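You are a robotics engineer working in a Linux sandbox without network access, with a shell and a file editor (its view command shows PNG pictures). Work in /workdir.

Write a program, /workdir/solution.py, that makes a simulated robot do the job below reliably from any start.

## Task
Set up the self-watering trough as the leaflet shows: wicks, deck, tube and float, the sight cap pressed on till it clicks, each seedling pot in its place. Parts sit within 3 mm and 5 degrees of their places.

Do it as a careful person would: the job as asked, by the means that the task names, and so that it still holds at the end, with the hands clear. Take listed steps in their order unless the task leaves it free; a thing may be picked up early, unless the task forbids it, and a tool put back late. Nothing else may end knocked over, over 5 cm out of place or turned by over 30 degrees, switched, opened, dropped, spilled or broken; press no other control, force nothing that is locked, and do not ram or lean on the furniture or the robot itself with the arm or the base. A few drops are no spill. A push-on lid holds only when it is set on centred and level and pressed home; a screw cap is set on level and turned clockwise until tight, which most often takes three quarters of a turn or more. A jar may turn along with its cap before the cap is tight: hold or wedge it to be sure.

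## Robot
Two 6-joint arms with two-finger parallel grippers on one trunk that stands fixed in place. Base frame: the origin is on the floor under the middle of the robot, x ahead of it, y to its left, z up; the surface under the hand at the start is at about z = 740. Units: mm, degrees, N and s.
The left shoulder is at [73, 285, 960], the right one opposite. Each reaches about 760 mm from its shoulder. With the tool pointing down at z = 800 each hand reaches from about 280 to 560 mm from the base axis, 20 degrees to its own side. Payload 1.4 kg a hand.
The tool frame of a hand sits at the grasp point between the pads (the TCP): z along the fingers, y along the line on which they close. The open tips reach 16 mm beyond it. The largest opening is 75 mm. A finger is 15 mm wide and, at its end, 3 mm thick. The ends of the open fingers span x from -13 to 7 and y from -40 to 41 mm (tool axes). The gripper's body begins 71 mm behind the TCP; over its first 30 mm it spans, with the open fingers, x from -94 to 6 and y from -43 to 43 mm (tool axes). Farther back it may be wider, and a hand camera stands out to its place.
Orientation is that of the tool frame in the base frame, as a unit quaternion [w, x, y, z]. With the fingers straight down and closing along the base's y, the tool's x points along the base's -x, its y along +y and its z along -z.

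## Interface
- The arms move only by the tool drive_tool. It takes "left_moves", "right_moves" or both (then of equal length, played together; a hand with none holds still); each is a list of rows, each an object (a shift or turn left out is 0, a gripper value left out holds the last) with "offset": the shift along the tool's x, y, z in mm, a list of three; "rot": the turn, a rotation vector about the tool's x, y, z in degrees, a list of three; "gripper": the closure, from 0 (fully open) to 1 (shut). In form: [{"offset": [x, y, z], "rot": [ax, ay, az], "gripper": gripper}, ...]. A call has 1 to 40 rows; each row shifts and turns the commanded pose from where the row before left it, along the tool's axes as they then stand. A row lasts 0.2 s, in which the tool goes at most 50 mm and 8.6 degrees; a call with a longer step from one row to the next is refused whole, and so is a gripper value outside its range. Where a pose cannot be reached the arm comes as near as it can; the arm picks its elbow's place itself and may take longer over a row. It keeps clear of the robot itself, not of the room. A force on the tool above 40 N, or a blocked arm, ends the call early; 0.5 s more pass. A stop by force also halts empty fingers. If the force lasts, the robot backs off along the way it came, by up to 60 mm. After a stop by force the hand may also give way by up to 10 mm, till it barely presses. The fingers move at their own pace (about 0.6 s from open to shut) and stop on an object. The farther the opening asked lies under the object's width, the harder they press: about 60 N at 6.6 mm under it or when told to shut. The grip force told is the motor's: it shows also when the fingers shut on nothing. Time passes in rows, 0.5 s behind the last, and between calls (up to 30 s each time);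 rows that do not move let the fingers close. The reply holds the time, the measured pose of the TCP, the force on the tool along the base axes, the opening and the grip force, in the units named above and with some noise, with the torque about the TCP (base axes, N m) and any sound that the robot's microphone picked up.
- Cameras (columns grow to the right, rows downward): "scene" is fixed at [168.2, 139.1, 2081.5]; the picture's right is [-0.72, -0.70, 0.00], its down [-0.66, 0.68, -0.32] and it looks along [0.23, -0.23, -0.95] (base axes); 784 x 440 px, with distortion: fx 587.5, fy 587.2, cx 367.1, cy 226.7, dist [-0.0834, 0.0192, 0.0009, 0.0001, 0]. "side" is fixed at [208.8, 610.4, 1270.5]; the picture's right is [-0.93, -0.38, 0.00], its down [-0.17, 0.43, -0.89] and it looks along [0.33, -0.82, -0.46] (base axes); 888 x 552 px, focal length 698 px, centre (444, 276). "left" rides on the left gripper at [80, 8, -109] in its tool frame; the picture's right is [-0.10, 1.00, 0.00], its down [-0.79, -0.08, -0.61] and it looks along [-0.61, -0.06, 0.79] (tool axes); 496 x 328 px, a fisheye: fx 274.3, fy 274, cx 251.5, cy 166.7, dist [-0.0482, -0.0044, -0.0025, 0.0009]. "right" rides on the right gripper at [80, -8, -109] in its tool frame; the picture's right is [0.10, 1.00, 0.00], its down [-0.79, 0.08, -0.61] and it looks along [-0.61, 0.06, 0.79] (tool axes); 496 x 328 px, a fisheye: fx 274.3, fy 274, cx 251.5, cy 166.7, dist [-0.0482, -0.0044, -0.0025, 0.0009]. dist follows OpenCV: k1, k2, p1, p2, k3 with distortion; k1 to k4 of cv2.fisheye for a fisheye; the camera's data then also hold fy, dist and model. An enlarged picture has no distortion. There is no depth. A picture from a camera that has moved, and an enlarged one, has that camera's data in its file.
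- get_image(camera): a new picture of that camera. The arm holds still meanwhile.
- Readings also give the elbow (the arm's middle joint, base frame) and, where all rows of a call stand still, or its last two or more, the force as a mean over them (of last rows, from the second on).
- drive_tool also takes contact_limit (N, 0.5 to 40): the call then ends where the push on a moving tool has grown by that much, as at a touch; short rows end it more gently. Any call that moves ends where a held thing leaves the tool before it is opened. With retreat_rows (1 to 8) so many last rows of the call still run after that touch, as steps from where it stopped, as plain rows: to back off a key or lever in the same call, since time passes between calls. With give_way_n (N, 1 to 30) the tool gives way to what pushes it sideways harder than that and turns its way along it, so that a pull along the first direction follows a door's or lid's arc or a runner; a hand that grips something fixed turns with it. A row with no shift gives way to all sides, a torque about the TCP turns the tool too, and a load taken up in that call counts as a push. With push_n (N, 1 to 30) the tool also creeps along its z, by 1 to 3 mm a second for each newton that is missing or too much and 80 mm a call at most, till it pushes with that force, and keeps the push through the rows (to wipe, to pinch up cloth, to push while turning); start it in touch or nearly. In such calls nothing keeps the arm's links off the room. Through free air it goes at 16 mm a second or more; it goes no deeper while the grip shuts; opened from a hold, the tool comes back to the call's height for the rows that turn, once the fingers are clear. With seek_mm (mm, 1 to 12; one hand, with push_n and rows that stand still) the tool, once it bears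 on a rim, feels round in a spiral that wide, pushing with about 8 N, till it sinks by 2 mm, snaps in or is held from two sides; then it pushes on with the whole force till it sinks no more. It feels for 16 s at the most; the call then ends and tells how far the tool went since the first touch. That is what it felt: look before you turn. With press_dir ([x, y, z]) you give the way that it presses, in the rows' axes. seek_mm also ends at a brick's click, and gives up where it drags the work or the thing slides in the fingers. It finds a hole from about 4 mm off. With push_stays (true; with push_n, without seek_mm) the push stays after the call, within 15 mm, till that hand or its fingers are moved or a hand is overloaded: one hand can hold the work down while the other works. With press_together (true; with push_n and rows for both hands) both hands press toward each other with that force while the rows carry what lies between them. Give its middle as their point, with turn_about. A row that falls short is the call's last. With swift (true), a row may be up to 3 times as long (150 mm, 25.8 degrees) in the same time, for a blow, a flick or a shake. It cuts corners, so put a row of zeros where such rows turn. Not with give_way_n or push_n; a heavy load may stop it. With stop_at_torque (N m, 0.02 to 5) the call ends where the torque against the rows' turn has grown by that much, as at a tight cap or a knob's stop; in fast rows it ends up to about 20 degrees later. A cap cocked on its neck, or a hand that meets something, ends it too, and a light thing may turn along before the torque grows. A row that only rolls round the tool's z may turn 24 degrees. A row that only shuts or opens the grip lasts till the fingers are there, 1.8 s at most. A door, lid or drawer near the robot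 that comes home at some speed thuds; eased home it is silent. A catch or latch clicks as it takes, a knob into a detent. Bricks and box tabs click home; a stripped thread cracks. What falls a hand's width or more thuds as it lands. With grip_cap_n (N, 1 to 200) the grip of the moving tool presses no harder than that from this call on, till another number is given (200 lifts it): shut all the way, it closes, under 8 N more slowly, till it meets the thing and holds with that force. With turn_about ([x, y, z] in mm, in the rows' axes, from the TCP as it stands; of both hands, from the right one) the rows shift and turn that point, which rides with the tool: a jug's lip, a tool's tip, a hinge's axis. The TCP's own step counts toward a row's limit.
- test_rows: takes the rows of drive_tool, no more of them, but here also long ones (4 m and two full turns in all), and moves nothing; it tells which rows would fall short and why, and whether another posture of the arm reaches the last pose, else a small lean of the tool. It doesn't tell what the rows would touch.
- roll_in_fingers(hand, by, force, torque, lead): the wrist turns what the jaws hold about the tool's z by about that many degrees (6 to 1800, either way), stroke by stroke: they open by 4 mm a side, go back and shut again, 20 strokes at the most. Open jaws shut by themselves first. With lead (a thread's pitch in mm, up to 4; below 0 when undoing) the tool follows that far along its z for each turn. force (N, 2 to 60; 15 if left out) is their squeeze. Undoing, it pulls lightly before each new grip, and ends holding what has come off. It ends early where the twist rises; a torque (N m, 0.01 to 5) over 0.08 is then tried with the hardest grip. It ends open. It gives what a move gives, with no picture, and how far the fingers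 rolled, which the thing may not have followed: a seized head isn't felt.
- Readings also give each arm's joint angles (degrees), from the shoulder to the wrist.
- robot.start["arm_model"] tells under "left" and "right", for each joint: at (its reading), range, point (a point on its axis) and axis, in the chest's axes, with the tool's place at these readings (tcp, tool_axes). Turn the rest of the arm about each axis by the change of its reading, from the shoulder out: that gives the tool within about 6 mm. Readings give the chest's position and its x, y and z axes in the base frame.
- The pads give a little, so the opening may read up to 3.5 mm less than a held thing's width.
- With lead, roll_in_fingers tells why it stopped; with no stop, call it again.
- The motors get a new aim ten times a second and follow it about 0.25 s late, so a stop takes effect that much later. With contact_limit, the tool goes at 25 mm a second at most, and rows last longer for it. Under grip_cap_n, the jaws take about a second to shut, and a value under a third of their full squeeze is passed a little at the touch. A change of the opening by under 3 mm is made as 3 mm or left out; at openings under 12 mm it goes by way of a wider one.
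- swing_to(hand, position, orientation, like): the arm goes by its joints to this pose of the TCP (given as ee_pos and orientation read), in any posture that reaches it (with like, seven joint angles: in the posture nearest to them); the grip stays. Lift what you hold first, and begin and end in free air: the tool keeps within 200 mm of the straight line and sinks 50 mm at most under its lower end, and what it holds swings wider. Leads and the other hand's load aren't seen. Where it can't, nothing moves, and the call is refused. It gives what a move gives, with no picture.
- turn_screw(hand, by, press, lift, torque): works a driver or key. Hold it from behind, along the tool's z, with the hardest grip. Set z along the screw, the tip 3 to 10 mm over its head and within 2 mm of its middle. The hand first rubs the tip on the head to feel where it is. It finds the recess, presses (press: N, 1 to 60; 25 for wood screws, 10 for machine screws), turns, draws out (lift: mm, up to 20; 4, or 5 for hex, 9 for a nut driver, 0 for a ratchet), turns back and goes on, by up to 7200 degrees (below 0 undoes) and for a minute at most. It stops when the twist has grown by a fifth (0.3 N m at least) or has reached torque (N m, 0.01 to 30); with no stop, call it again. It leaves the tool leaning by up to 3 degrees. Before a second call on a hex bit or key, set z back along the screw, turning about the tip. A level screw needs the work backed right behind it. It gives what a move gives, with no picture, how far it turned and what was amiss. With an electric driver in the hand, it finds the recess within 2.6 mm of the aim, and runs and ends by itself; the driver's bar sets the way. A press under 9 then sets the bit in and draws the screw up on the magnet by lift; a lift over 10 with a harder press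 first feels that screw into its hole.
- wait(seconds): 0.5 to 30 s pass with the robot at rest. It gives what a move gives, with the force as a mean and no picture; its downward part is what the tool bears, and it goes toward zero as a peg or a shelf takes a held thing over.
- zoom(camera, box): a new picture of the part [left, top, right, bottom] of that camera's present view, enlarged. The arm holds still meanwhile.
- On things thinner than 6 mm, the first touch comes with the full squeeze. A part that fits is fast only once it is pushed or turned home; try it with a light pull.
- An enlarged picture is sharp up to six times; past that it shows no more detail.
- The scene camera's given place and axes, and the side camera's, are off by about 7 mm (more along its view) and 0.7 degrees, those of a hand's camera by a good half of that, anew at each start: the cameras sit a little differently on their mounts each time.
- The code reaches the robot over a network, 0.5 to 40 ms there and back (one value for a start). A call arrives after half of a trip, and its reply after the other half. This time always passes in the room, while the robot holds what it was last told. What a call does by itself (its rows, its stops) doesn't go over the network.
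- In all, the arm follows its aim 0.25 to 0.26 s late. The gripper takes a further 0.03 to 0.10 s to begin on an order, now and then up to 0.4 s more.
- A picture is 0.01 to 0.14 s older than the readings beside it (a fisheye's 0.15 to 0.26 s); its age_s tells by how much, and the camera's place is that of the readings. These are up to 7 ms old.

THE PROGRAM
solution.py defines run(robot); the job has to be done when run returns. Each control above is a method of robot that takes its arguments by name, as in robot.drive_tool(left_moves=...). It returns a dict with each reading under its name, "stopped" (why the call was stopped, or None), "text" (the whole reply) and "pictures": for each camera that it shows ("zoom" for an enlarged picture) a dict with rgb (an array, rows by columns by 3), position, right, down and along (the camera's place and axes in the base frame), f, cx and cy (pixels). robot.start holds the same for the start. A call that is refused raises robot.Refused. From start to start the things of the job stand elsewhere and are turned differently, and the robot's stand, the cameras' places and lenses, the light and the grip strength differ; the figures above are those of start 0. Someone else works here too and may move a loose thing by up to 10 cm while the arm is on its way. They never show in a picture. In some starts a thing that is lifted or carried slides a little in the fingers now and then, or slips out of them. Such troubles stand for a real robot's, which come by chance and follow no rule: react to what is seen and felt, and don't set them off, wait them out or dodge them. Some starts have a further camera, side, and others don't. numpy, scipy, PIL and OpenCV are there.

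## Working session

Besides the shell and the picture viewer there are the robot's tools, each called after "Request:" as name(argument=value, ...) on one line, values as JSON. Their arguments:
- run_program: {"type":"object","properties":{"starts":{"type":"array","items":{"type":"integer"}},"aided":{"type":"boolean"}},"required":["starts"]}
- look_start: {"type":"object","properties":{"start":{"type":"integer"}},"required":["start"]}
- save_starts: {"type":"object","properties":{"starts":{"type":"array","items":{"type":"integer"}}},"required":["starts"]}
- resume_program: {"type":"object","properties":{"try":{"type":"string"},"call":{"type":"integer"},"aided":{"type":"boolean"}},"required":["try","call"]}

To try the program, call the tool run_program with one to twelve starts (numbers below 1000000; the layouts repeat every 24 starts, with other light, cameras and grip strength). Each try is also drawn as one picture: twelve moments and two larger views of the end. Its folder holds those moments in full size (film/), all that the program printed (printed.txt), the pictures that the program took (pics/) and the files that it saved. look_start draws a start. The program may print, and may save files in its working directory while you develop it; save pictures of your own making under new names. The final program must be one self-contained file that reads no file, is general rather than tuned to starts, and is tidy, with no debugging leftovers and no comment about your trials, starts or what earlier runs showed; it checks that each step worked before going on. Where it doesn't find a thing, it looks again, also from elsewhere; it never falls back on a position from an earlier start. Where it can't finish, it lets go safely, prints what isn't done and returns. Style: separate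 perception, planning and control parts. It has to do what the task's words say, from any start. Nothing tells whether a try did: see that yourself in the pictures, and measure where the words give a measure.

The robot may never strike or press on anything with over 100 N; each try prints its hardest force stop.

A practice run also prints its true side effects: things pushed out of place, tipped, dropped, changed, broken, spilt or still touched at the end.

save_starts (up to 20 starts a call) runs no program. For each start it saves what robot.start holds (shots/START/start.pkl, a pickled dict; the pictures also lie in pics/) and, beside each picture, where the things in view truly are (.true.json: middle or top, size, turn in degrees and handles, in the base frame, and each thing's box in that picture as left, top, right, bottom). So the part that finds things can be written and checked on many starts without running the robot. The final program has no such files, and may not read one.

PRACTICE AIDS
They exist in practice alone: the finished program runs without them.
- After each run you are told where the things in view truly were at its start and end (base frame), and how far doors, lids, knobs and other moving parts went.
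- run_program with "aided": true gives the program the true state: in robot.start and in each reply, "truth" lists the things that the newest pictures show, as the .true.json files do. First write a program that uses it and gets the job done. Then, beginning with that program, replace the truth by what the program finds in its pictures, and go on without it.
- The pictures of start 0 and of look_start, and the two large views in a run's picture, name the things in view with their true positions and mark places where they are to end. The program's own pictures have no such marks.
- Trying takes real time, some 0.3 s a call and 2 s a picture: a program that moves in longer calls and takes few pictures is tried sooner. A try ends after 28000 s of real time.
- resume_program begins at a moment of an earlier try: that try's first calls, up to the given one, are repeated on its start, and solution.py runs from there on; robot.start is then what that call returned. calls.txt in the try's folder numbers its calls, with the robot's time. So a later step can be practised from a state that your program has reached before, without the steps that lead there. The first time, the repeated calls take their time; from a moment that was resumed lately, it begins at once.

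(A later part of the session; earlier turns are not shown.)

Request:
run_program(starts=[982129,404167,566316,836084,48005,734766])

```text
start 982129: the program ran to its end; ended at 465 s after 312 calls; force stops 0; side effects: none; picture: runs/037_start982129/film.png
truly, at the start (base frame, mm): watering trough middle [538.0, -190.0, 771.0], turned -90.0 degrees; clay wick middle [537.0, -9.0, 758.0], turned -128.0 degrees; clay wick middle [602.0, -278.0, 758.0], turned 133.0 degrees; clay wick middle [322.0, -328.0, 758.0], turned -99.0 degrees; pot deck middle [451.0, 154.0, 754.0], turned 141.0 degrees; level tube middle [403.0, -372.0, 775.0], turned -137.0 degrees; level float middle [348.0, -138.0, 789.0], turned -90.0 degrees; pink seedling pot middle [613.0, -514.0, 787.0], turned -39.0 degrees; yellow seedling pot middle [473.0, -401.0, 787.0], turned 55.0 degrees; blue seedling pot middle [579.0, -421.0, 787.0], turned -3.0 degrees; sight cap middle [301.0, -433.0, 755.0], turned -17.0 degrees; parts block middle [348.0, -95.0, 748.0], turned -90.0 degrees; valve wheel middle [348.0, -665.0, 753.0], turned -90.0 degrees; filter screen middle [438.0, -615.0, 757.0], turned -90.0 degrees; pressure gauge middle [358.0, -750.0, 755.0], turned -65.0 degrees; filter bowl middle [533.0, -630.0, 767.0], turned -90.0 degrees
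truly, at the end (base frame, mm): watering trough middle [538.0, -190.0, 771.0], turned -90.0 degrees; clay wick middle [538.0, -150.0, 766.0], turned -120.0 degrees; clay wick middle [538.0, -92.0, 766.0], turned 154.0 degrees; clay wick middle [538.0, -230.0, 766.0], turned -69.0 degrees; pot deck middle [537.0, -189.0, 804.0], turned -90.0 degrees; level tube middle [539.0, -288.0, 783.0], turned -128.0 degrees; level float middle [538.0, -288.0, 792.0], turned -121.0 degrees; pink seedling pot middle [536.0, -92.0, 812.0], turned 57.0 degrees; yellow seedling pot middle [536.0, -150.0, 812.0], turned 125.0 degrees; blue seedling pot middle [538.0, -229.0, 812.0], turned -53.0 degrees; sight cap middle [539.0, -288.0, 835.0], turned -179.0 degrees; plant carton back bottom flap middle [332.0, 570.0, 751.0], turned to 0.0 degrees (shut 90.0, open 0.0); plant carton right bottom flap middle [336.0, 535.0, 744.0], turned to -0.0 degrees (shut 90.0, open 0.0); valve wheel middle [348.0, -665.0, 753.0], turned -90.0 degrees; plant carton front bottom flap middle [332.0, 720.0, 742.0], turned to 0.0 degrees (shut 90.0, open 0.0); pressure gauge middle [358.0, -750.0, 755.0], turned -65.0 degrees
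truly, parts that move: plant carton back bottom flap turns from 90 (shut) to 0 (open) degrees: 0 at the start, 0 to 0 on the way, 0 at the end; plant carton right bottom flap turns from 90 (shut) to 0 (open) degrees: -0 at the start, -0 to -0 on the way, -0 at the end; plant carton front bottom flap turns from 90 (shut) to 0 (open) degrees: 0 at the start, 0 to 0 on the way, 0 at the end; plant carton left bottom flap turns from 90 (shut) to 0 (open) degrees: 0 at the start, 0 to 0 on the way, 0 at the end; plant carton right wall turns from 90 (shut) to 0 (open) degrees: 2 at the start, 2 to 2 on the way, 2 at the end
The trough is set up.

start 404167: the program ran to its end; ended at 456 s after 303 calls; force stops 0; side effects: none; picture: runs/037_start404167/film.png
truly, at the start (base frame, mm): watering trough middle [620.0, -133.0, 771.0], turned -96.0 degrees; clay wick middle [467.0, 6.0, 758.0], turned 174.0 degrees; clay wick middle [360.0, -171.0, 758.0], turned -123.0 degrees; clay wick middle [487.0, -177.0, 758.0], turned 102.0 degrees; pot deck middle [512.0, 136.0, 754.0], turned 3.0 degrees; level tube middle [473.0, -236.0, 775.0], turned 149.0 degrees; level float middle [408.0, -163.0, 789.0], turned -90.0 degrees; pink seedling pot middle [387.0, -337.0, 787.0], turned 141.0 degrees; yellow seedling pot middle [717.0, -419.0, 787.0], turned -102.0 degrees; blue seedling pot middle [489.0, -403.0, 787.0], turned -117.0 degrees; sight cap middle [484.0, -72.0, 755.0], turned 2.0 degrees; parts block middle [408.0, -120.0, 748.0], turned -90.0 degrees
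truly, at the end (base frame, mm): watering trough middle [620.0, -133.0, 771.0], turned -96.0 degrees; clay wick middle [617.0, -173.0, 766.0], turned 134.0 degrees; clay wick middle [623.0, -93.0, 766.0], turned -143.0 degrees; clay wick middle [630.0, -35.0, 766.0], turned 102.0 degrees; pot deck middle [620.0, -132.0, 804.0], turned -96.0 degrees; level tube middle [611.0, -230.0, 783.0], turned 149.0 degrees; level float middle [610.0, -230.0, 792.0], turned -95.0 degrees; pink seedling pot middle [630.0, -34.0, 812.0], turned 132.0 degrees; yellow seedling pot middle [624.0, -93.0, 812.0], turned -33.0 degrees; blue seedling pot middle [616.0, -171.0, 812.0], turned -48.0 degrees; sight cap middle [611.0, -230.0, 835.0], turned -160.0 degrees; valve wheel middle [398.0, -615.0, 753.0], turned -90.0 degrees; plant carton back bottom flap middle [382.0, 620.0, 751.0], turned to 0.0 degrees (shut 90.0, open 0.0); plant carton right bottom flap middle [386.0, 585.0, 744.0], turned to -0.0 degrees (shut 90.0, open 0.0); pressure gauge middle [408.0, -700.0, 755.0], turned -65.0 degrees
truly, parts that move: plant carton back bottom flap turns from 90 (shut) to 0 (open) degrees: 0 at the start, 0 to 0 on the way, 0 at the end; plant carton right bottom flap turns from 90 (shut) to 0 (open) degrees: -0 at the start, -0 to -0 on the way, -0 at the end
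The trough is set up.

start 566316: the program ran to its end; ended at 602 s after 390 calls; force stops 0; side effects: none; picture: runs/037_start566316/film.png
truly, at the start (base frame, mm): watering trough middle [513.0, -136.0, 771.0], turned -104.0 degrees; clay wick middle [398.0, -176.0, 758.0], turned 13.0 degrees; clay wick middle [270.0, -131.0, 758.0], turned 141.0 degrees; clay wick middle [374.0, -381.0, 758.0], turned -171.0 degrees; pot deck middle [401.0, 221.0, 754.0], turned -42.0 degrees; level tube middle [369.0, -227.0, 775.0], turned -43.0 degrees; level float middle [308.0, -113.0, 789.0], turned -90.0 degrees; pink seedling pot middle [470.0, -370.0, 787.0], turned 148.0 degrees; yellow seedling pot middle [274.0, -292.0, 787.0], turned -142.0 degrees; blue seedling pot middle [656.0, -424.0, 787.0], turned 7.0 degrees; sight cap middle [391.0, -97.0, 755.0], turned 165.0 degrees; parts block middle [308.0, -70.0, 748.0], turned -90.0 degrees; filter screen middle [388.0, -515.0, 757.0], turned -90.0 degrees; valve wheel middle [298.0, -565.0, 753.0], turned -90.0 degrees; filter bowl middle [483.0, -530.0, 767.0], turned -90.0 degrees; pressure gauge middle [308.0, -650.0, 755.0], turned -65.0 degrees
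truly, at the end (base frame, mm): watering trough middle [513.0, -136.0, 771.0], turned -104.0 degrees; clay wick middle [503.0, -175.0, 766.0], turned -6.0 degrees; clay wick middle [536.0, -41.0, 766.0], turned 146.0 degrees; clay wick middle [522.0, -97.0, 766.0], turned -150.0 degrees; pot deck middle [513.0, -136.0, 804.0], turned -104.0 degrees; level tube middle [490.0, -232.0, 783.0], turned -40.0 degrees; level float middle [489.0, -231.0, 792.0], turned -128.0 degrees; pink seedling pot middle [538.0, -40.0, 812.0], turned -142.0 degrees; yellow seedling pot middle [524.0, -96.0, 812.0], turned -162.0 degrees; blue seedling pot middle [503.0, -175.0, 812.0], turned 60.0 degrees; sight cap middle [490.0, -232.0, 835.0], turned 144.0 degrees; plant carton right bottom flap middle [286.0, 635.0, 744.0], turned to -0.0 degrees (shut 90.0, open 0.0); plant carton back bottom flap middle [282.0, 670.0, 751.0], turned to 0.0 degrees (shut 90.0, open 0.0); valve wheel middle [298.0, -565.0, 753.0], turned -90.0 degrees; pressure gauge middle [308.0, -650.0, 755.0], turned -65.0 degrees; address label middle [413.0, 440.0, 815.0], turned -90.0 degrees
truly, parts that move: plant carton right bottom flap turns from 90 (shut) to 0 (open) degrees: -0 at the start, -0 to -0 on the way, -0 at the end; plant carton back bottom flap turns from 90 (shut) to 0 (open) degrees: 0 at the start, 0 to 0 on the way, 0 at the end; plant carton right wall turns from 90 (shut) to 0 (open) degrees: 2 at the start, 2 to 2 on the way, 2 at the end
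Trouble: the blue pot slipped out of the fingers
The trough is set up.

start 836084: the program ran to its end; ended at 621 s after 409 calls; force stops 0; side effects: none; picture: runs/037_start836084/film.png
truly, at the start (base frame, mm): watering trough middle [664.0, -156.0, 771.0], turned -90.0 degrees; clay wick middle [594.0, -330.0, 758.0], turned -98.0 degrees; clay wick middle [557.0, -286.0, 758.0], turned -83.0 degrees; clay wick middle [396.0, -383.0, 758.0], turned 105.0 degrees; pot deck middle [516.0, 127.0, 754.0], turned 120.0 degrees; level tube middle [399.0, -340.0, 775.0], turned 23.0 degrees; level float middle [459.0, -228.0, 789.0], turned -84.0 degrees; pink seedling pot middle [539.0, -118.0, 787.0], turned 166.0 degrees; yellow seedling pot middle [574.0, -208.0, 787.0], turned -84.0 degrees; blue seedling pot middle [473.0, -416.0, 787.0], turned 105.0 degrees; sight cap middle [365.0, -165.0, 755.0], turned 104.0 degrees; parts block middle [454.0, -185.0, 748.0], turned -84.0 degrees; valve wheel middle [448.0, -665.0, 753.0], turned -90.0 degrees; pressure gauge middle [458.0, -750.0, 755.0], turned -65.0 degrees; filter screen middle [538.0, -615.0, 757.0], turned -90.0 degrees
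truly, at the end (base frame, mm): watering trough middle [664.0, -156.0, 771.0], turned -90.0 degrees; clay wick middle [663.0, -58.0, 766.0], turned -98.0 degrees; clay wick middle [663.0, -195.0, 766.0], turned -82.0 degrees; clay wick middle [664.0, -115.0, 766.0], turned 81.0 degrees; pot deck middle [663.0, -155.0, 804.0], turned -90.0 degrees; level tube middle [664.0, -254.0, 783.0], turned 32.0 degrees; level float middle [664.0, -254.0, 792.0], turned -92.0 degrees; pink seedling pot middle [663.0, -56.0, 812.0], turned 176.0 degrees; yellow seedling pot middle [663.0, -114.0, 812.0], turned -44.0 degrees; blue seedling pot middle [662.0, -195.0, 812.0], turned 133.0 degrees; sight cap middle [664.0, -254.0, 835.0], turned 179.0 degrees; plant carton back bottom flap middle [432.0, 570.0, 751.0], turned to 0.0 degrees (shut 90.0, open 0.0); plant carton right bottom flap middle [436.0, 535.0, 744.0], turned to -0.0 degrees (shut 90.0, open 0.0)
truly, parts that move: plant carton back bottom flap turns from 90 (shut) to 0 (open) degrees: 0 at the start, 0 to 0 on the way, 0 at the end; plant carton right bottom flap turns from 90 (shut) to 0 (open) degrees: -0 at the start, -0 to -0 on the way, -0 at the end; plant carton right wall turns from 90 (shut) to 0 (open) degrees: 2 at the start, 2 to 2 on the way, 2 at the end
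Trouble: the blue pot slipped out of the fingers
Trouble: the blue pot slipped out of the fingers
The trough is set up.

start 48005: the program ran to its end; ended at 502 s after 327 calls; force stops 0; side effects: none; picture: runs/037_start48005/film.png
truly, at the start (base frame, mm): watering trough middle [492.0, -89.0, 771.0], turned 91.0 degrees; clay wick middle [360.0, -334.0, 758.0], turned 29.0 degrees; clay wick middle [600.0, -108.0, 758.0], turned -74.0 degrees; clay wick middle [465.0, -322.0, 758.0], turned 50.0 degrees; pot deck middle [403.0, 181.0, 754.0], turned 140.0 degrees; level tube middle [470.0, -411.0, 775.0], turned 95.0 degrees; level float middle [275.0, -111.0, 789.0], turned -96.0 degrees; pink seedling pot middle [278.0, -390.0, 787.0], turned 141.0 degrees; yellow seedling pot middle [371.0, -397.0, 787.0], turned -145.0 degrees; blue seedling pot middle [368.0, -126.0, 787.0], turned -124.0 degrees; sight cap middle [380.0, -36.0, 755.0], turned 133.0 degrees; parts block middle [280.0, -68.0, 748.0], turned -96.0 degrees; address label middle [413.0, 390.0, 815.0], turned -90.0 degrees; filter screen middle [388.0, -565.0, 757.0], turned -90.0 degrees; label feeder middle [439.0, 390.0, 777.0], turned -90.0 degrees; filter bowl middle [483.0, -580.0, 767.0], turned -90.0 degrees
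truly, at the end (base frame, mm): watering trough middle [492.0, -89.0, 771.0], turned 91.0 degrees; clay wick middle [491.0, -49.0, 766.0], turned -24.0 degrees; clay wick middle [494.0, -187.0, 766.0], turned -95.0 degrees; clay wick middle [493.0, -128.0, 766.0], turned 72.0 degrees; pot deck middle [491.0, -90.0, 804.0], turned 91.0 degrees; level tube middle [490.0, 9.0, 783.0], turned 157.0 degrees; level float middle [489.0, 8.0, 792.0], turned -67.0 degrees; pink seedling pot middle [493.0, -189.0, 812.0], turned 131.0 degrees; yellow seedling pot middle [493.0, -130.0, 812.0], turned -174.0 degrees; blue seedling pot middle [489.0, -51.0, 812.0], turned -84.0 degrees; sight cap middle [490.0, 9.0, 835.0], turned -153.0 degrees; plant carton back bottom flap middle [282.0, 620.0, 751.0], turned to 0.0 degrees (shut 90.0, open 0.0); plant carton right bottom flap middle [286.0, 585.0, 744.0], turned to -0.0 degrees (shut 90.0, open 0.0); valve wheel middle [298.0, -615.0, 753.0], turned -90.0 degrees; pressure gauge middle [308.0, -700.0, 755.0], turned -65.0 degrees; plant carton back wall middle [376.0, 620.0, 751.0], turned to 178.0 degrees (shut 90.0, open 0.0)
truly, parts that move: plant carton back bottom flap turns from 90 (shut) to 0 (open) degrees: 0 at the start, 0 to 0 on the way, 0 at the end; plant carton right bottom flap turns from 90 (shut) to 0 (open) degrees: -0 at the start, -0 to -0 on the way, -0 at the end; plant carton back wall turns from 90 (shut) to 0 (open) degrees: 178 at the start, 178 to 178 on the way, 178 at the end; plant carton right wall turns from 90 (shut) to 0 (open) degrees: 2 at the start, 2 to 2 on the way, 2 at the end
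Trouble: the deck isn't where it was
The trough is set up.

start 734766: the program ran to its end; ended at 494 s after 342 calls; force stops 0; side effects: none; picture: runs/037_start734766/film.png
truly, at the start (base frame, mm): watering trough middle [666.0, 240.0, 771.0], turned 103.0 degrees; clay wick middle [387.0, 462.0, 758.0], turned 103.0 degrees; clay wick middle [406.0, 417.0, 758.0], turned 111.0 degrees; clay wick middle [443.0, 173.0, 758.0], turned 122.0 degrees; pot deck middle [590.0, 607.0, 754.0], turned -140.0 degrees; level tube middle [466.0, 45.0, 775.0], turned 31.0 degrees; level float middle [471.0, 289.0, 789.0], turned -86.0 degrees; pink seedling pot middle [547.0, 237.0, 787.0], turned -89.0 degrees; yellow seedling pot middle [659.0, 7.0, 787.0], turned -138.0 degrees; blue seedling pot middle [389.0, 207.0, 787.0], turned -79.0 degrees; sight cap middle [538.0, 127.0, 755.0], turned -5.0 degrees; parts block middle [468.0, 331.0, 748.0], turned -86.0 degrees; valve wheel middle [448.0, -165.0, 753.0], turned -90.0 degrees; filter screen middle [538.0, -115.0, 757.0], turned -90.0 degrees; pressure gauge middle [458.0, -250.0, 755.0], turned -65.0 degrees; filter bowl middle [633.0, -130.0, 767.0], turned -90.0 degrees
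truly, at the end (base frame, mm): watering trough middle [666.0, 240.0, 771.0], turned 103.0 degrees; clay wick middle [675.0, 202.0, 766.0], turned 83.0 degrees; clay wick middle [657.0, 279.0, 766.0], turned 81.0 degrees; clay wick middle [688.0, 146.0, 766.0], turned 61.0 degrees; pot deck middle [666.0, 240.0, 804.0], turned 103.0 degrees; level tube middle [644.0, 336.0, 783.0], turned 61.0 degrees; level float middle [644.0, 336.0, 792.0], turned -81.0 degrees; pink seedling pot middle [689.0, 144.0, 812.0], turned -49.0 degrees; yellow seedling pot middle [675.0, 202.0, 812.0], turned -156.0 degrees; blue seedling pot middle [657.0, 279.0, 812.0], turned -49.0 degrees; sight cap middle [644.0, 336.0, 835.0], turned -145.0 degrees
Trouble: the sight cap may have been moved
The trough is set up.
```

```bash
cd /workdir/dev && python3 t43.py 037; cd ..; for s in 566316 836084; do echo == $s; grep -B5 -A7 "!! Trouble" runs/037_start$s/out.txt | grep -v "settle\|TEXT" | cut -c1-170; done; echo; grep -B8 -A4 "!! Trouble" runs/037_start48005/out.txt | grep -v settle| cut -c1-170;  grep -B8 -A6 "!! Trouble" runs/037_start734766/out.txt | grep -v settle| cut -c1-170
```

```text
037_start404167 trough err [  8. -11.] -1.2 | l [ 1.1 -0.4 -0.  -0.9  1.4  1.4] [-13.  -1. -10.] | r [-2.2  0.3 -0.   2.  -1.4 -0.8] [11.  7.  2.] sur>12: [45, 50, 23, 20, 13]
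037_start48005 trough err [-2. -1.]  0.6 | l [-0.6  0.3  0.1  0.9 -1.3 -1.4] [4. 2. 1.] | r [ 0.1  0.2  0.3 -2.1  1.6 -2.1] [-8.  5.  4.] sur>12: []
037_start566316 trough err [-4.  1.] -0.6 | l [-0.5  0.3 -0.2  5.6  1.   1.6] [22.  9. -5.] | r [-0.7 -0.   0.6 -0.2  0.9 -3.2] [-3. 10.  2.] sur>12: [82, 21, 45]
037_start734766 trough err [ 4. -1.] -0.1 | l [ 0.2  0.5  0.8 -1.1  0.6 -0.6] [ 4. -0.  7.] | - sur>12: [104, 1358, 15, 87, 18]
037_start836084 trough err [-4. -3.]  0.4 | l [-0.5  0.4 -0.6  0.8 -0.4  1.7] [ 1.  1. -1.] | r [ 0.2 -0.   0.5 -0.8  1.6  3.3] [-3.  0.  3.] sur>12: [14, 14, 17, 64, 22, 40, 17]
037_start982129 trough err [-1.  1.]  0.2 | l [-0.2  0.2  0.4 -1.6 -1.4 -1.7] [-6. -1.  3.] | r [-0.1  0.1  0.7 -0.2 -0.2 -0.3] [3. 1. 3.] sur>12: [23, 13, 23]
== 566316
   take c306 -> None gap 48.8 slip [-0.26 -0.    1.44  0.01  0.13 10.07]
CHECKPOINT 306 advance
   STOP 307 stopped in row 7 (right hand): the held thing left the tool; the commanded pose is now the measured one
!! Trouble: the blue pot slipped out of the fingers
CHECKPOINT 307 advance
survey [c308 1129s] 
   survey c312 -> None []
approach [c312 1147s] blue pot right az -41 tilt 40 at [ 647. -462.  772.] -> az 30 tilt 40 at [360. 194. 773.] stop
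  m139 c315 blue pot/loose True n125 found 0.86 score 0.42 sur 45 d [-0.53 -2.46 -6.23] lean 12.4 at [ 619. -440.  762.]
take [c315 1175s] blue pot right az -40 tilt 41 at [ 645. -461.  778.] w 50 play 7.0
== 836084
   take c342 -> None gap 49.0 slip [-0.26 -0.   -0.39 -0.01 -0.04 19.92]
CHECKPOINT 342 advance
   STOP 343 stopped in row 5 (right hand): the held thing left the tool; the commanded pose is now the measured one
!! Trouble: the blue pot slipped out of the fingers
CHECKPOINT 343 advance
survey [c344 1170s] 
   survey c348 -> None []
approach [c348 1183s] blue pot right az 1 tilt 15 at [ 540. -436.  774.] -> az 0 tilt 15 at [ 412. -375.  775.] stop
  m156 c350 blue pot/loose True n124 found 0.84 score 0.42 sur 40 d [ 0.   -1.56 -7.2 ] lean 11.3 at [ 498. -437.  762.]
take [c350 1200s] blue pot right az 3 tilt 9 at [ 537. -435.  778.] w 50 play 7.0
--
   take c379 -> None gap 49.0 slip [-1.17  0.   -0.84  0.01  0.09 12.13]
CHECKPOINT 379 advance
   STOP 380 stopped in row 5 (right hand): the held thing left the tool; the commanded pose is now the measured one
!! Trouble: the blue pot slipped out of the fingers
CHECKPOINT 380 advance
survey [c381 1275s] 
   survey c385 -> None []
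approach [c385 1282s] blue pot right az -10 tilt 50 at [ 360. -369.  789.] -> az 10 tilt 50 at [ 654. -199.  824.] seat
  m166 c387 blue pot/loose True n145 found 0.88 score 0.55 sur 3 d [-1.57  2.62  0.68] lean 0.3 at [ 366. -369.  740.]
  m167 c387 parts block/loose True n47 found 1.00 score 0.59 sur 2 d [ 1.67 -0.09  0.41] lean 0.2 at [ 453. -187.  740.]

approach [c90 422s] deck right az 49 tilt 29 at [400. 176. 765.] -> az 1 tilt 29 at [485. -89. 815.] seat
  m37 c93 deck/loose False n222 found 0.34 score 0.24 sur 56 d [ 4.57 26.26  5.31] lean 1.1 at [403. 180. 740.]
sight [c93 431s] deck
  m38 c95 deck/loose False n225 found 0.33 score 0.24 sur 58 d [ 2.97 28.68  4.75] lean 1.1 at [403. 180. 740.]
  m39 c97 deck/loose False n224 found 0.35 score 0.25 sur 41 d [ 2.15 27.14  5.24] lean 0.8 at [403. 180. 740.]
!! Trouble: the deck isn't where it was
CHECKPOINT 97 advance
survey [c98 449s] 
   survey c102 -> None []
approach [c102 462s] deck left az 49 tilt 35 at [344. 252. 764.] -> az 1 tilt 35 at [484. -89. 814.] seat
  m50 c146 trough/loose True n159 found 0.89 score 0.60 sur 6 d [-1.56  0.77  0.4 ] lean 0.2 at [669. 237. 740.]
  m51 c146 deck/seated True n144 found 0.94 score 0.80 sur 2 d [ 0.32 -0.05 -0.31] lean 0.2 at [670. 237. 789.]
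   sits c146 -> True deck rel [ 1.38 -0.83 -0.34] off 1.66 lean 0.2
CHECKPOINT 146 advance
approach [c146 554s] tube left az -30 tilt 35 at [463.  45. 806.] -> az 0 tilt 35 at [642. 332. 818.] seat
  m52 c149 sight cap/loose False n145 found 0.35 score 0.24 sur 7 d [-7.34 -2.74 -3.93] lean 2.1 at [516. 126. 756.]
  m53 c149 tube/loose True n117 found 0.93 score 0.70 sur 4 d [-2.43 -3.7   1.61] lean 1.0 at [468.  42. 740.]
!! Trouble: the sight cap may have been moved
CHECKPOINT 149 advance
survey [c150 567s] 
   survey c154 -> None []
approach [c154 574s] tube left az -30 tilt 35 at [463.  45. 806.] -> az 0 tilt 35 at [642. 332. 818.] seat
  m54 c156 sight cap/loose True n147 found 0.79 score 0.44 sur 1 d [ 0.07 -1.78 -1.45] lean 0.5 at [516. 126. 755.]
```

View /workdir/runs/037_start836084/film.png

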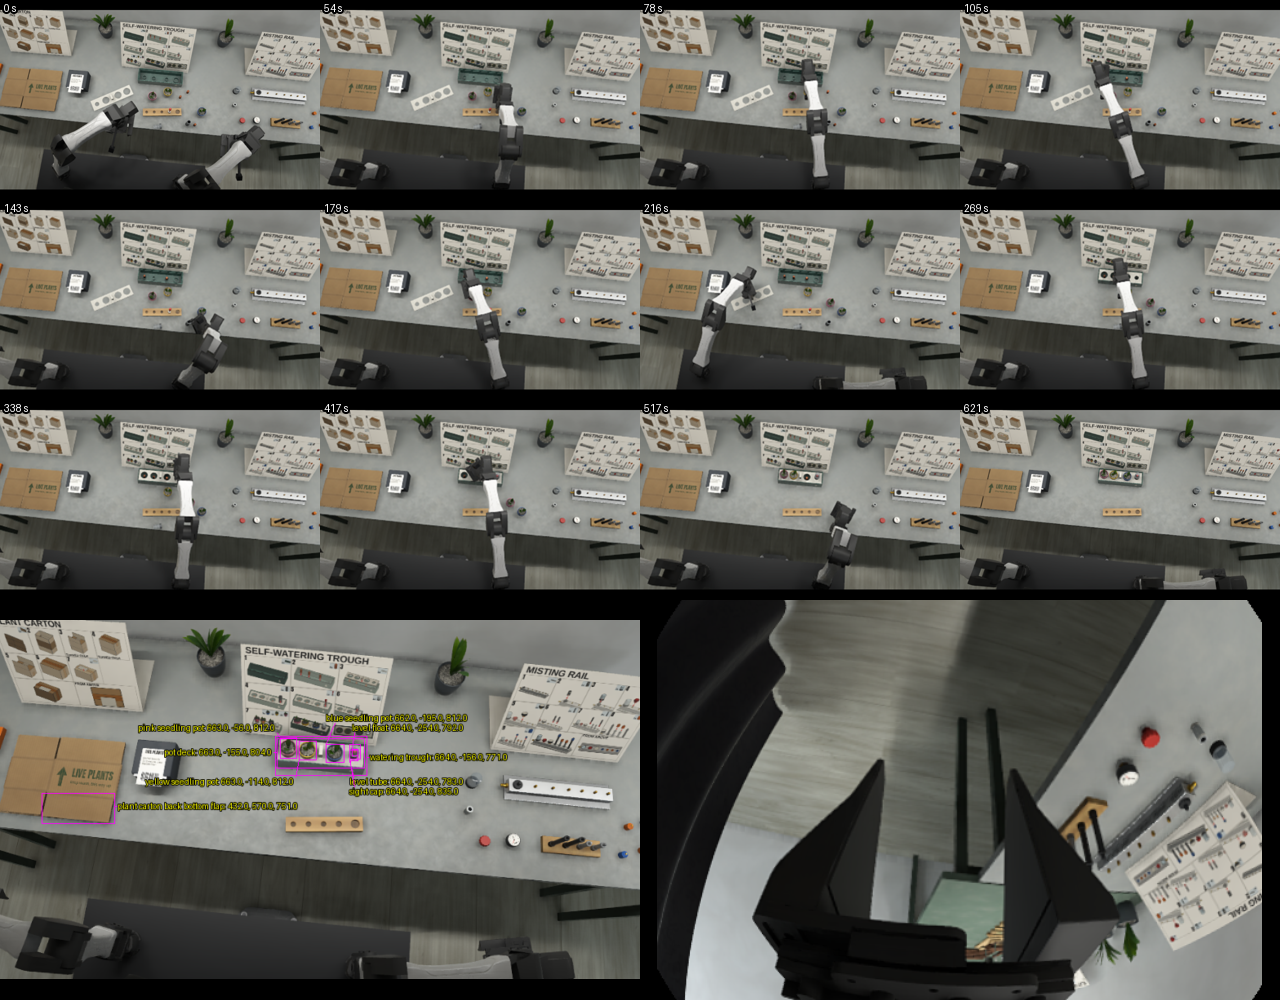

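```bash
cd /workdir && grep -n "CHECKPOINT 3[0-4]\|^approach \[c3[0-4]\|^take \[c3[0-4]" runs/037_start836084/out.txt; grep -h -B3 "left the tool" runs/0[23]*/out.txt | grep "STOP\|take c" | cut -c1-110; grep -n "^34[0-3] " runs/037_start836084/calls.txt | cut -c1-300
```

```text
403:CHECKPOINT 301 advance
404:approach [c301 1048s] pink pot left az -30 tilt 60 at [465.  55. 786.] -> az -40 tilt 60 at [658. -55. 820.] seat
407:take [c304 1064s] pink pot left az -30 tilt 60 at [465.  52. 786.] w 50 play 7.0
415:CHECKPOINT 314 advance
433:CHECKPOINT 328 advance
434:approach [c328 1129s] blue pot right az -20 tilt 50 at [ 466. -415.  789.] -> az 10 tilt 50 at [ 656. -198.  823.] seat
437:take [c332 1145s] blue pot right az -20 tilt 50 at [ 466. -415.  789.] w 50 play 7.0
445:CHECKPOINT 342 advance
449:CHECKPOINT 343 advance
452:approach [c348 1183s] blue pot right az 1 tilt 15 at [ 540. -436.  774.] -> az 0 tilt 15 at [ 412. -375.  775.] stop
   take c139 -> None gap 11.5 slip [ 0.   -1.36 -0.78 -0.31 -0.    0.  ]
   STOP 140 stopped in row 8 (right hand): the held thing left the tool; the commanded pose is now the measure
   STOP 192 stopped in row 4 (right hand): the held thing left the tool; the commanded pose is now the measure
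   take c125 -> None gap 11.3 slip [ 0.    0.46 -0.67  0.19 -0.    0.  ]
   STOP 126 stopped in row 28 (left hand): the held thing left the tool; the commanded pose is now the measure
   STOP 290 stopped in row 4 (right hand): the held thing left the tool; the commanded pose is now the measure
   take c249 -> None gap 26.4 slip [-0.06 -0.    1.43  0.   -0.35 -0.22]
   STOP 250 stopped in row 37 (right hand): the held thing left the tool; the commanded pose is now the measur
   take c306 -> None gap 48.8 slip [-0.26 -0.    1.44  0.01  0.13 10.07]
   STOP 307 stopped in row 7 (right hand): the held thing left the tool; the commanded pose is now the measure
   take c342 -> None gap 49.0 slip [-0.26 -0.   -0.39 -0.01 -0.04 19.92]
   STOP 343 stopped in row 5 (right hand): the held thing left the tool; the commanded pose is now the measure
   take c379 -> None gap 49.0 slip [-1.17  0.   -0.84  0.01  0.09 12.13]
   STOP 380 stopped in row 5 (right hand): the held thing left the tool; the commanded pose is now the measure
340:340 517.3 s drive_tool
341:341 519.0 s drive_tool
342:342 520.4 s drive_tool
343:343 521.9 s drive_tool
```

```bash
cd /workdir && cat > dev/x_firm.py <<'EOF'
for _k in POTS.values(): _k.squeeze=35
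EOF
python3 dev/build.py dev/log.py runs/037_start836084/ck328 dev/x_firm.py && tail -c 300 solution.py
```

```text
8vdpLj2vdZPfHiUXVOYe+V8a8461NByYyUxNHX/zvzB8UNuDotJJfb3XPsw9dOyWv+2JnbP/Ybed/2R++cNm2i8mSXD3u3e/6A/MWhAU+PmvCt3PrrYW98eOC4umT0p8eTqiZob0yXfDtCc+yVBuO6/vRQH/WW/aXXfPPHUbX48x8P3/TWC47+ztAbWi45JSNtdEpOWmhRSihWUCY3P2d0ypjw+l9QJidldFrKk6GfX8hP6ta52ORgi/8H9Sn/Ig=='

for _k in POTS.values(): _k.squeeze=35
```

Request:
resume_program(try="037_start836084", call=328)

```text
start 836084: the program ran to its end; ended at 546 s after 32 calls; force stops 0; side effects: none; picture: runs/038_start836084/film.png
truly, at the start (base frame, mm): watering trough middle [664.0, -156.0, 771.0], turned -90.0 degrees; clay wick middle [594.0, -330.0, 758.0], turned -98.0 degrees; clay wick middle [557.0, -286.0, 758.0], turned -83.0 degrees; clay wick middle [396.0, -383.0, 758.0], turned 105.0 degrees; pot deck middle [516.0, 127.0, 754.0], turned 120.0 degrees; level tube middle [399.0, -340.0, 775.0], turned 23.0 degrees; level float middle [459.0, -228.0, 789.0], turned -84.0 degrees; pink seedling pot middle [539.0, -118.0, 787.0], turned 166.0 degrees; yellow seedling pot middle [574.0, -208.0, 787.0], turned -84.0 degrees; blue seedling pot middle [473.0, -416.0, 787.0], turned 105.0 degrees; sight cap middle [365.0, -165.0, 755.0], turned 104.0 degrees; parts block middle [454.0, -185.0, 748.0], turned -84.0 degrees; valve wheel middle [448.0, -665.0, 753.0], turned -90.0 degrees; pressure gauge middle [458.0, -750.0, 755.0], turned -65.0 degrees; filter screen middle [538.0, -615.0, 757.0], turned -90.0 degrees
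truly, at the end (base frame, mm): watering trough middle [664.0, -156.0, 771.0], turned -90.0 degrees; clay wick middle [663.0, -58.0, 766.0], turned -98.0 degrees; clay wick middle [663.0, -195.0, 766.0], turned -82.0 degrees; clay wick middle [664.0, -115.0, 766.0], turned 81.0 degrees; pot deck middle [663.0, -155.0, 804.0], turned -90.0 degrees; level tube middle [664.0, -254.0, 783.0], turned 32.0 degrees; level float middle [664.0, -254.0, 792.0], turned -92.0 degrees; pink seedling pot middle [663.0, -56.0, 812.0], turned 176.0 degrees; yellow seedling pot middle [663.0, -114.0, 812.0], turned -44.0 degrees; blue seedling pot middle [664.0, -194.0, 812.0], turned 135.0 degrees; sight cap middle [664.0, -254.0, 835.0], turned 179.0 degrees; plant carton back bottom flap middle [432.0, 570.0, 751.0], turned to 0.0 degrees (shut 90.0, open 0.0); plant carton right bottom flap middle [436.0, 535.0, 744.0], turned to -0.0 degrees (shut 90.0, open 0.0)
truly, parts that move: plant carton back bottom flap turns from 90 (shut) to 0 (open) degrees: 0 at the start, 0 to 0 on the way, 0 at the end; plant carton right bottom flap turns from 90 (shut) to 0 (open) degrees: -0 at the start, -0 to -0 on the way, -0 at the end; plant carton right wall turns from 90 (shut) to 0 (open) degrees: 2 at the start, 2 to 2 on the way, 2 at the end
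The trough is set up.
```

```bash
cd /workdir && grep "take c\|held True\|END" runs/038_start836084/out.txt | cut -c1-150; python3 dev/build.py dev/log.py runs/037_start836084/ck328
```

```text
   take c341 -> None gap 48.8 slip [-1.88  0.   -0.83  0.04  0.22 19.85]
  m4 c343 blue pot/held True n118 found 0.74 score 0.40 sur 0 d [-0.28 -0.18 -0.38] lean 0.1 at [ 661. -198.  803.]
  m7 c348 blue pot/held True n118 found 0.67 score 0.39 sur 0 d [-0.22 -0.13  0.07] lean 0.2 at [ 666. -195.  798.]
  m9 c351 blue pot/held True n118 found 0.66 score 0.36 sur 0 d [-0.13  0.01  0.04] lean 0.0 at [ 663. -195.  796.]
END 360 705 s, cpu 5 MB 163
```

Request:
resume_program(try="037_start836084", call=328)

```text
start 836084: the program ran to its end; ended at 543 s after 27 calls; force stops 0; side effects: none; picture: runs/039_start836084/film.png
truly, at the start (base frame, mm): watering trough middle [664.0, -156.0, 771.0], turned -90.0 degrees; clay wick middle [594.0, -330.0, 758.0], turned -98.0 degrees; clay wick middle [557.0, -286.0, 758.0], turned -83.0 degrees; clay wick middle [396.0, -383.0, 758.0], turned 105.0 degrees; pot deck middle [516.0, 127.0, 754.0], turned 120.0 degrees; level tube middle [399.0, -340.0, 775.0], turned 23.0 degrees; level float middle [459.0, -228.0, 789.0], turned -84.0 degrees; pink seedling pot middle [539.0, -118.0, 787.0], turned 166.0 degrees; yellow seedling pot middle [574.0, -208.0, 787.0], turned -84.0 degrees; blue seedling pot middle [473.0, -416.0, 787.0], turned 105.0 degrees; sight cap middle [365.0, -165.0, 755.0], turned 104.0 degrees; parts block middle [454.0, -185.0, 748.0], turned -84.0 degrees; valve wheel middle [448.0, -665.0, 753.0], turned -90.0 degrees; pressure gauge middle [458.0, -750.0, 755.0],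 turned -65.0 degrees; filter screen middle [538.0, -615.0, 757.0], turned -90.0 degrees
truly, at the end (base frame, mm): watering trough middle [664.0, -156.0, 771.0], turned -90.0 degrees; pot deck middle [663.0, -155.0, 804.0], turned -90.0 degrees; level tube middle [664.0, -254.0, 783.0], turned 32.0 degrees; level float middle [664.0, -254.0, 792.0], turned -92.0 degrees; pink seedling pot middle [663.0, -56.0, 812.0], turned 176.0 degrees; yellow seedling pot middle [663.0, -114.0, 812.0], turned -44.0 degrees; blue seedling pot middle [664.0, -194.0, 812.0], turned 135.0 degrees; sight cap middle [664.0, -254.0, 835.0], turned 179.0 degrees; plant carton back bottom flap middle [432.0, 570.0, 751.0], turned to 0.0 degrees (shut 90.0, open 0.0)
truly, parts that move: plant carton back bottom flap turns from 90 (shut) to 0 (open) degrees: 0 at the start, 0 to 0 on the way, 0 at the end
The trough is set up.
```

```bash
cd /workdir; ls; ls src dev; wc -l src/*.py; cat dev/build.py; ls runs | tail -5
```

```text
cache
dev
pics
runs
shots
solution.py
src
start0
v
dev:
build.py
cal2.py
calib.py
cat.py
ck.py
collect.py
common.py
drop.py
e_body.py
e_look.py
e_scene.py
e_servo.py
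e_servo2.py
e_stiff.py
e_tmp.py
ed.py
exp_base.py
fing.pkl
fing.py
kin.py
layouts.py
leaf.py
leaf2.py
lib.py
log.py
mont.py
pl.py
plotlay.py
r.py
rec.py
sv.py
sv2.py
sv3.py
sv4.py
sv5.py
svall.sh
t1.py
t10.py
t11.py
t12.py
t13.py
t14.py
t15.py
t2.py
t20.py
t21.py
t3.py
t30.py
t31.py
t32.py
t33.py
t34.py
t35.py
t4.py
t40.py
t41.py
t42.py
t43.py
t44.py
t45.py
t46.py
t47.py
t48.py
t49.py
t5.py
t6.py
t7.py
t8.py
t9.py
t_body.py
t_body2.py
t_body3.py
t_drive.py
t_drive2.py
t_f.py
t_servo.py
t_servo2.py
vm.py
vm2.py
x_firm.py

src:
a_geometry.py
b_parts.py
c_edges.py
d_belief.py
e_survey.py
e_teyes.py
f_plan.py
h_hand.py
i_handle.py
j_job.py
   324 src/a_geometry.py
   239 src/b_parts.py
   195 src/c_edges.py
   160 src/d_belief.py
   426 src/e_survey.py
   114 src/e_teyes.py
   331 src/f_plan.py
   171 src/h_hand.py
   344 src/i_handle.py
   151 src/j_job.py
  2455 total
import glob,sys,base64,os
src=''.join(open(f).read() for f in sorted(glob.glob('/workdir/src/*.py')))
for f in sys.argv[1:]:
    src+='\n\n'+(f"STATE={base64.b64encode(open(f,'rb').read())!r}" if os.path.basename(f).startswith('ck') else open(f).read())
open('/workdir/solution.py','w').write(src.rstrip()+'\n'); compile(src,'s','exec')
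037_start734766
037_start836084
037_start982129
038_start836084
039_start836084
```

```bash
cd /workdir; python3 dev/build.py dev/log.py; wc solution.py; cat dev/log.py
```

```text
  2579  15644 129130 solution.py
import pickle as _pk, time as _time, traceback as _tb, io as _io, zlib as _zl, base64 as _b64
np.set_printoptions(precision=2,suppress=True,linewidth=200)
_F=open('out.txt','w'); _S=dict(n=0,calls=0,truth=[],job=None,t0=_time.time())
def P(*a): print(*a,file=_F,flush=True)
def _dg(d): return d/np.r_[1,1,1,DEG,DEG,DEG]
_fit=fit_shape
def fit_shape(view,shape,T,cov,screens=()):
    f=_fit(view,shape,T,cov,screens); l=_S.get('last')
    if not l or not l[-1] or (f and f.count>=14 and f.score>l[-1].score+0.04): _S['last']=(view,shape,T,cov,screens,f)
    return f
_measure=Eyes.measure
def _m(self,hand,view,thing):
    _S['last']=None; before=thing.pose; T0,c0=self.belief.expect(hand.camera,thing); r=_measure(self,hand,view,thing)
    if _S['last']:
        _,shape,T,cov,screens,f=_S['last']; _S['n']+=1; n=_S['n']
        d=(hand.camera.pose[:3,:3]@(f.pose[:3,3]-T0[:3,3])) if f else None
        P(f"  m{n} c{view.call} {thing.kind.name}/{thing.state} {r}",f"n{f.count} found {f.found:.2f} score {f.score:.2f} sur {f.surprise(T0,c0):.0f} d {d} lean {angle_between(f.pose[:3,2],T0[:3,2]):.1f} at {thing.pose[:3,3].round()}" if f else '')
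        _pk.dump(dict(call=view.call,f=view.f,centre=view.centre,kind=thing.kind.name,T=T,cov=cov,fit=f and f.pose,gap=hand.gap,cam=hand.camera.pose,tool=hand.pose,
            screens=[(next((t.kind.name for t in self.bench.things if t.kind.screen is s),'hand'),p,g) for s,p,g in screens]),_M); _M.flush()
    else: P(f"  m- c{view.call} {thing.kind.name}/{thing.state} None")
    return r
_M=open('meas.pkl','wb')
Eyes.measure=_m
_zoom=Camera.zoom
def _z(self,*a):
    v=_zoom(self,*a); v.call=_S['calls']; open('zooms.txt','a').write(f'{v.call}\n'); return v
Camera.zoom=_z
def _trace(cls,name,fmt=lambda *a,**k:'',after=None):
    if not hasattr(cls,name): return
    f=getattr(cls,name)
    def g(self,*a,**k):
        if fmt: P(f"{name} [c{_S['calls']} {_time.time()-_S['t0']:.0f}s]",fmt(self,*a,**k))
        r=f(self,*a,**k)
        if after: P(f"   {name} c{_S['calls']} ->",r,after(self,*a,**k))
        return r
    setattr(cls,name,g)
def _tl(T): return f"az {heading(-T[:3,0]):.0f} tilt {-np.arctan2(T[2,0],-T[2,2])/DEG:.0f} at {T[:3,3].round()}"
def _rel(seat,thing):
    T=inv(seat.pose)@thing.pose; return f"rel {seat.pose[:3,:3]@T[:3,3]} off {seat.offset(thing):.2f} lean {seat.lean(thing):.1f}"
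_trace(Handler,'approach',lambda s,t,h:f"{t.kind.name} {h.hand.side} {_tl(h.take)} -> {_tl(h.leave)} {'seat' if h.target.seat else 'stop'}")
_trace(Handler,'take',lambda s,t,h:f"{t.kind.name} {h.hand.side} {_tl(h.take)} w {h.grasp.width} play {h.source.play}",lambda s,t,h:f"gap {h.hand.gap} slip {_dg(twist_between(inv(h.grasp.pose),t.local))}")
_trace(Handler,'insert',lambda s,h,si:f"{_tl(h.pose)} drop {si.drop:.0f} gap {h.gap}")
_trace(Handler,'set_down',lambda s,h,si:f"{_tl(h.pose)} gap {h.gap}")
_trace(Handler,'look_in',None,lambda s,h,se:_rel(se,h.held))
_trace(Handler,'lower',None,lambda s,h,se,z,w=0:f"to {z} w{w} {_rel(se,h.held)} F {h.force}")
_trace(Hand,'bear',None,lambda s,st,p:f"load {st[-1][1]} miss {apply(s.pose,p)-apply(st[-1][0],p)} turn {_dg(twist_between(st[-1][0],s.pose))[3:]} F {s.force}")
_trace(Handler,'sits',None,lambda s,h,v,t:f"{t.kind.name} {_rel(t.place,t)}")
_trace(Eyes,'find_fingers',None,lambda s,h:h.side)
_trace(Handler,'sight',lambda s,h,t:t.kind.name)
_trace(Eyes,'search',None,lambda s,h,t,p,*a:f'{t.kind.name} round {p} at {t.middle} axis {t.pose[:3,2]}')
_trace(Handler,'release',lambda s,h,si:f"F {h.force}")
_trace(Eyes,'survey',after=lambda s:[t.kind.name for t in s.bench.things if t.state=='lost'])
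_settle=Hand.settle
def _st(self,pose,*a,**k):
    c=_S['calls']; r=_settle(self,pose,*a,**k); d=twist_between(self.pose,pose)
    P(f"    settle {_S['calls']-c} left {self.pose[:3,:3]@d[:3]} {np.linalg.norm(d[3:])/DEG:.1f} F {self.force}")
    return r
Hand.settle=_st
_D=open('drive.pkl','wb')
_drive=Hand.drive
def _dr(self,path,*a,**k):
    q0=self.model.solve(self.tool.told)[0]; r=_drive(self,path,*a,**k)
    _pk.dump(dict(call=_S['calls'],side=self.side,q0=q0,goal=path[-1],n=len(path),told=self.tool.told,aim=self.aim,lead=self.lead.state.copy(),force=self.force,torque=self.reply[self.side+'_torque'],k=k),_D); _D.flush()
    if not r and not self.reply['stopped']: P('   SHORT',_S['calls'],self.reply['text'][-300:])
    return r
Hand.drive=_dr
class _Rob:
    def __init__(s,r): s.r=r; s.start=r.start; s.Refused=r.Refused
    def __getattr__(s,n):
        def call(**k):
            _S['calls']+=1; r=getattr(s.r,n)(**k)
            if r.get('stopped'): P('   STOP',_S['calls'],r['stopped'])
            odd=[l for l in r['text'].split('\n') if not l.startswith(('time:','left_','right_','chest ','left joints','right joints','stops so far')) and l.strip()]
            if odd and n!='zoom': P('   TEXT',_S['calls'],odd)
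            if r.get('truth'): _S['truth']=r['truth']
            return r
        return call
_KINDS={k.name:k for k in (TROUGH,LEAFLET,BLOCK,WICK,DECK,TUBE,FLOAT,CAP,*POTS.values())}
_CLS={c.__name__:c for c in list(globals().values()) if isinstance(c,type)}
class _Pk(_pk.Pickler):
    def persistent_id(s,o):
        if isinstance(o,Kind): return ('kind',o.name)
        if isinstance(o,_Rob): return ('rob',)
        if isinstance(o,type) and _CLS.get(o.__name__) is o and o.__module__==Job.__module__: return ('cls',o.__name__)
        if isinstance(o,View): return ('view',o.f,o.centre,o.told,o.size)
        if o is _S['rob'].Refused: return ('refused',)
        if isinstance(o,np.ndarray) and o.size>1e6 and o.dtype==np.float32: return ('field',np.minimum(o,250).astype(np.uint8).tobytes(),o.shape)
        if isinstance(o,np.ndarray) and o.ndim==3 and o.dtype==np.uint8: return ('pic',o.shape)
class _Un(_pk.Unpickler):
    def persistent_load(s,p):
        if p[0]=='field': return np.frombuffer(p[1],np.uint8).reshape(p[2]).astype(np.float32)
        if p[0]=='refused': return _S['rob'].Refused
        if p[0]=='view':
            v=View.__new__(View); v.f,v.centre,v.told,v.size=p[1:]; return v
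        if p[0]=='pic': return np.zeros(p[1],np.uint8)
        return {'kind':lambda:_KINDS[p[1]],'rob':lambda:_S['rob'],'cls':lambda:_CLS[p[1]],'none':lambda:None}[p[0]]()
def checkpoint(tag):
    b=_io.BytesIO(); _Pk(b).dump((_S['job'],_S['calls'])); open(f"ck{_S['calls']}",'wb').write(_zl.compress(b.getvalue())); P('CHECKPOINT',_S['calls'],tag)
def _ck(cls,name):
    f=getattr(cls,name)
    def g(self,*a,**k):
        checkpoint(name); return f(self,*a,**k)
    setattr(cls,name,g)
_ck(Job,'advance')
_init=Job.__init__
def _ji(self,robot): _init(self,robot); _S['job']=self
Job.__init__=_ji
_run=run
_print=print
def print(*a,**k):
    if 'file' not in k: _print('!!',*a,file=_F,flush=True)
    _print(*a,**k)
STATE=None
def resumed(job): job.work(); job.finish()
def run(robot):
    _S['rob']=_Rob(robot)
    try:
        if STATE:
            _S['job'],_S['calls']=_Un(_io.BytesIO(_zl.decompress(_b64.b64decode(STATE)))).load(); resumed(_S['job'])
        else: _run(_S['rob'])
    except Exception: P(_tb.format_exc()); _print(_tb.format_exc()[-400:])
    P('END',_S['calls'],round(_time.time()-_S['t0']),'s, cpu',round(_time.process_time()),'MB',__import__('resource').getrusage(0).ru_maxrss//1024)
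```

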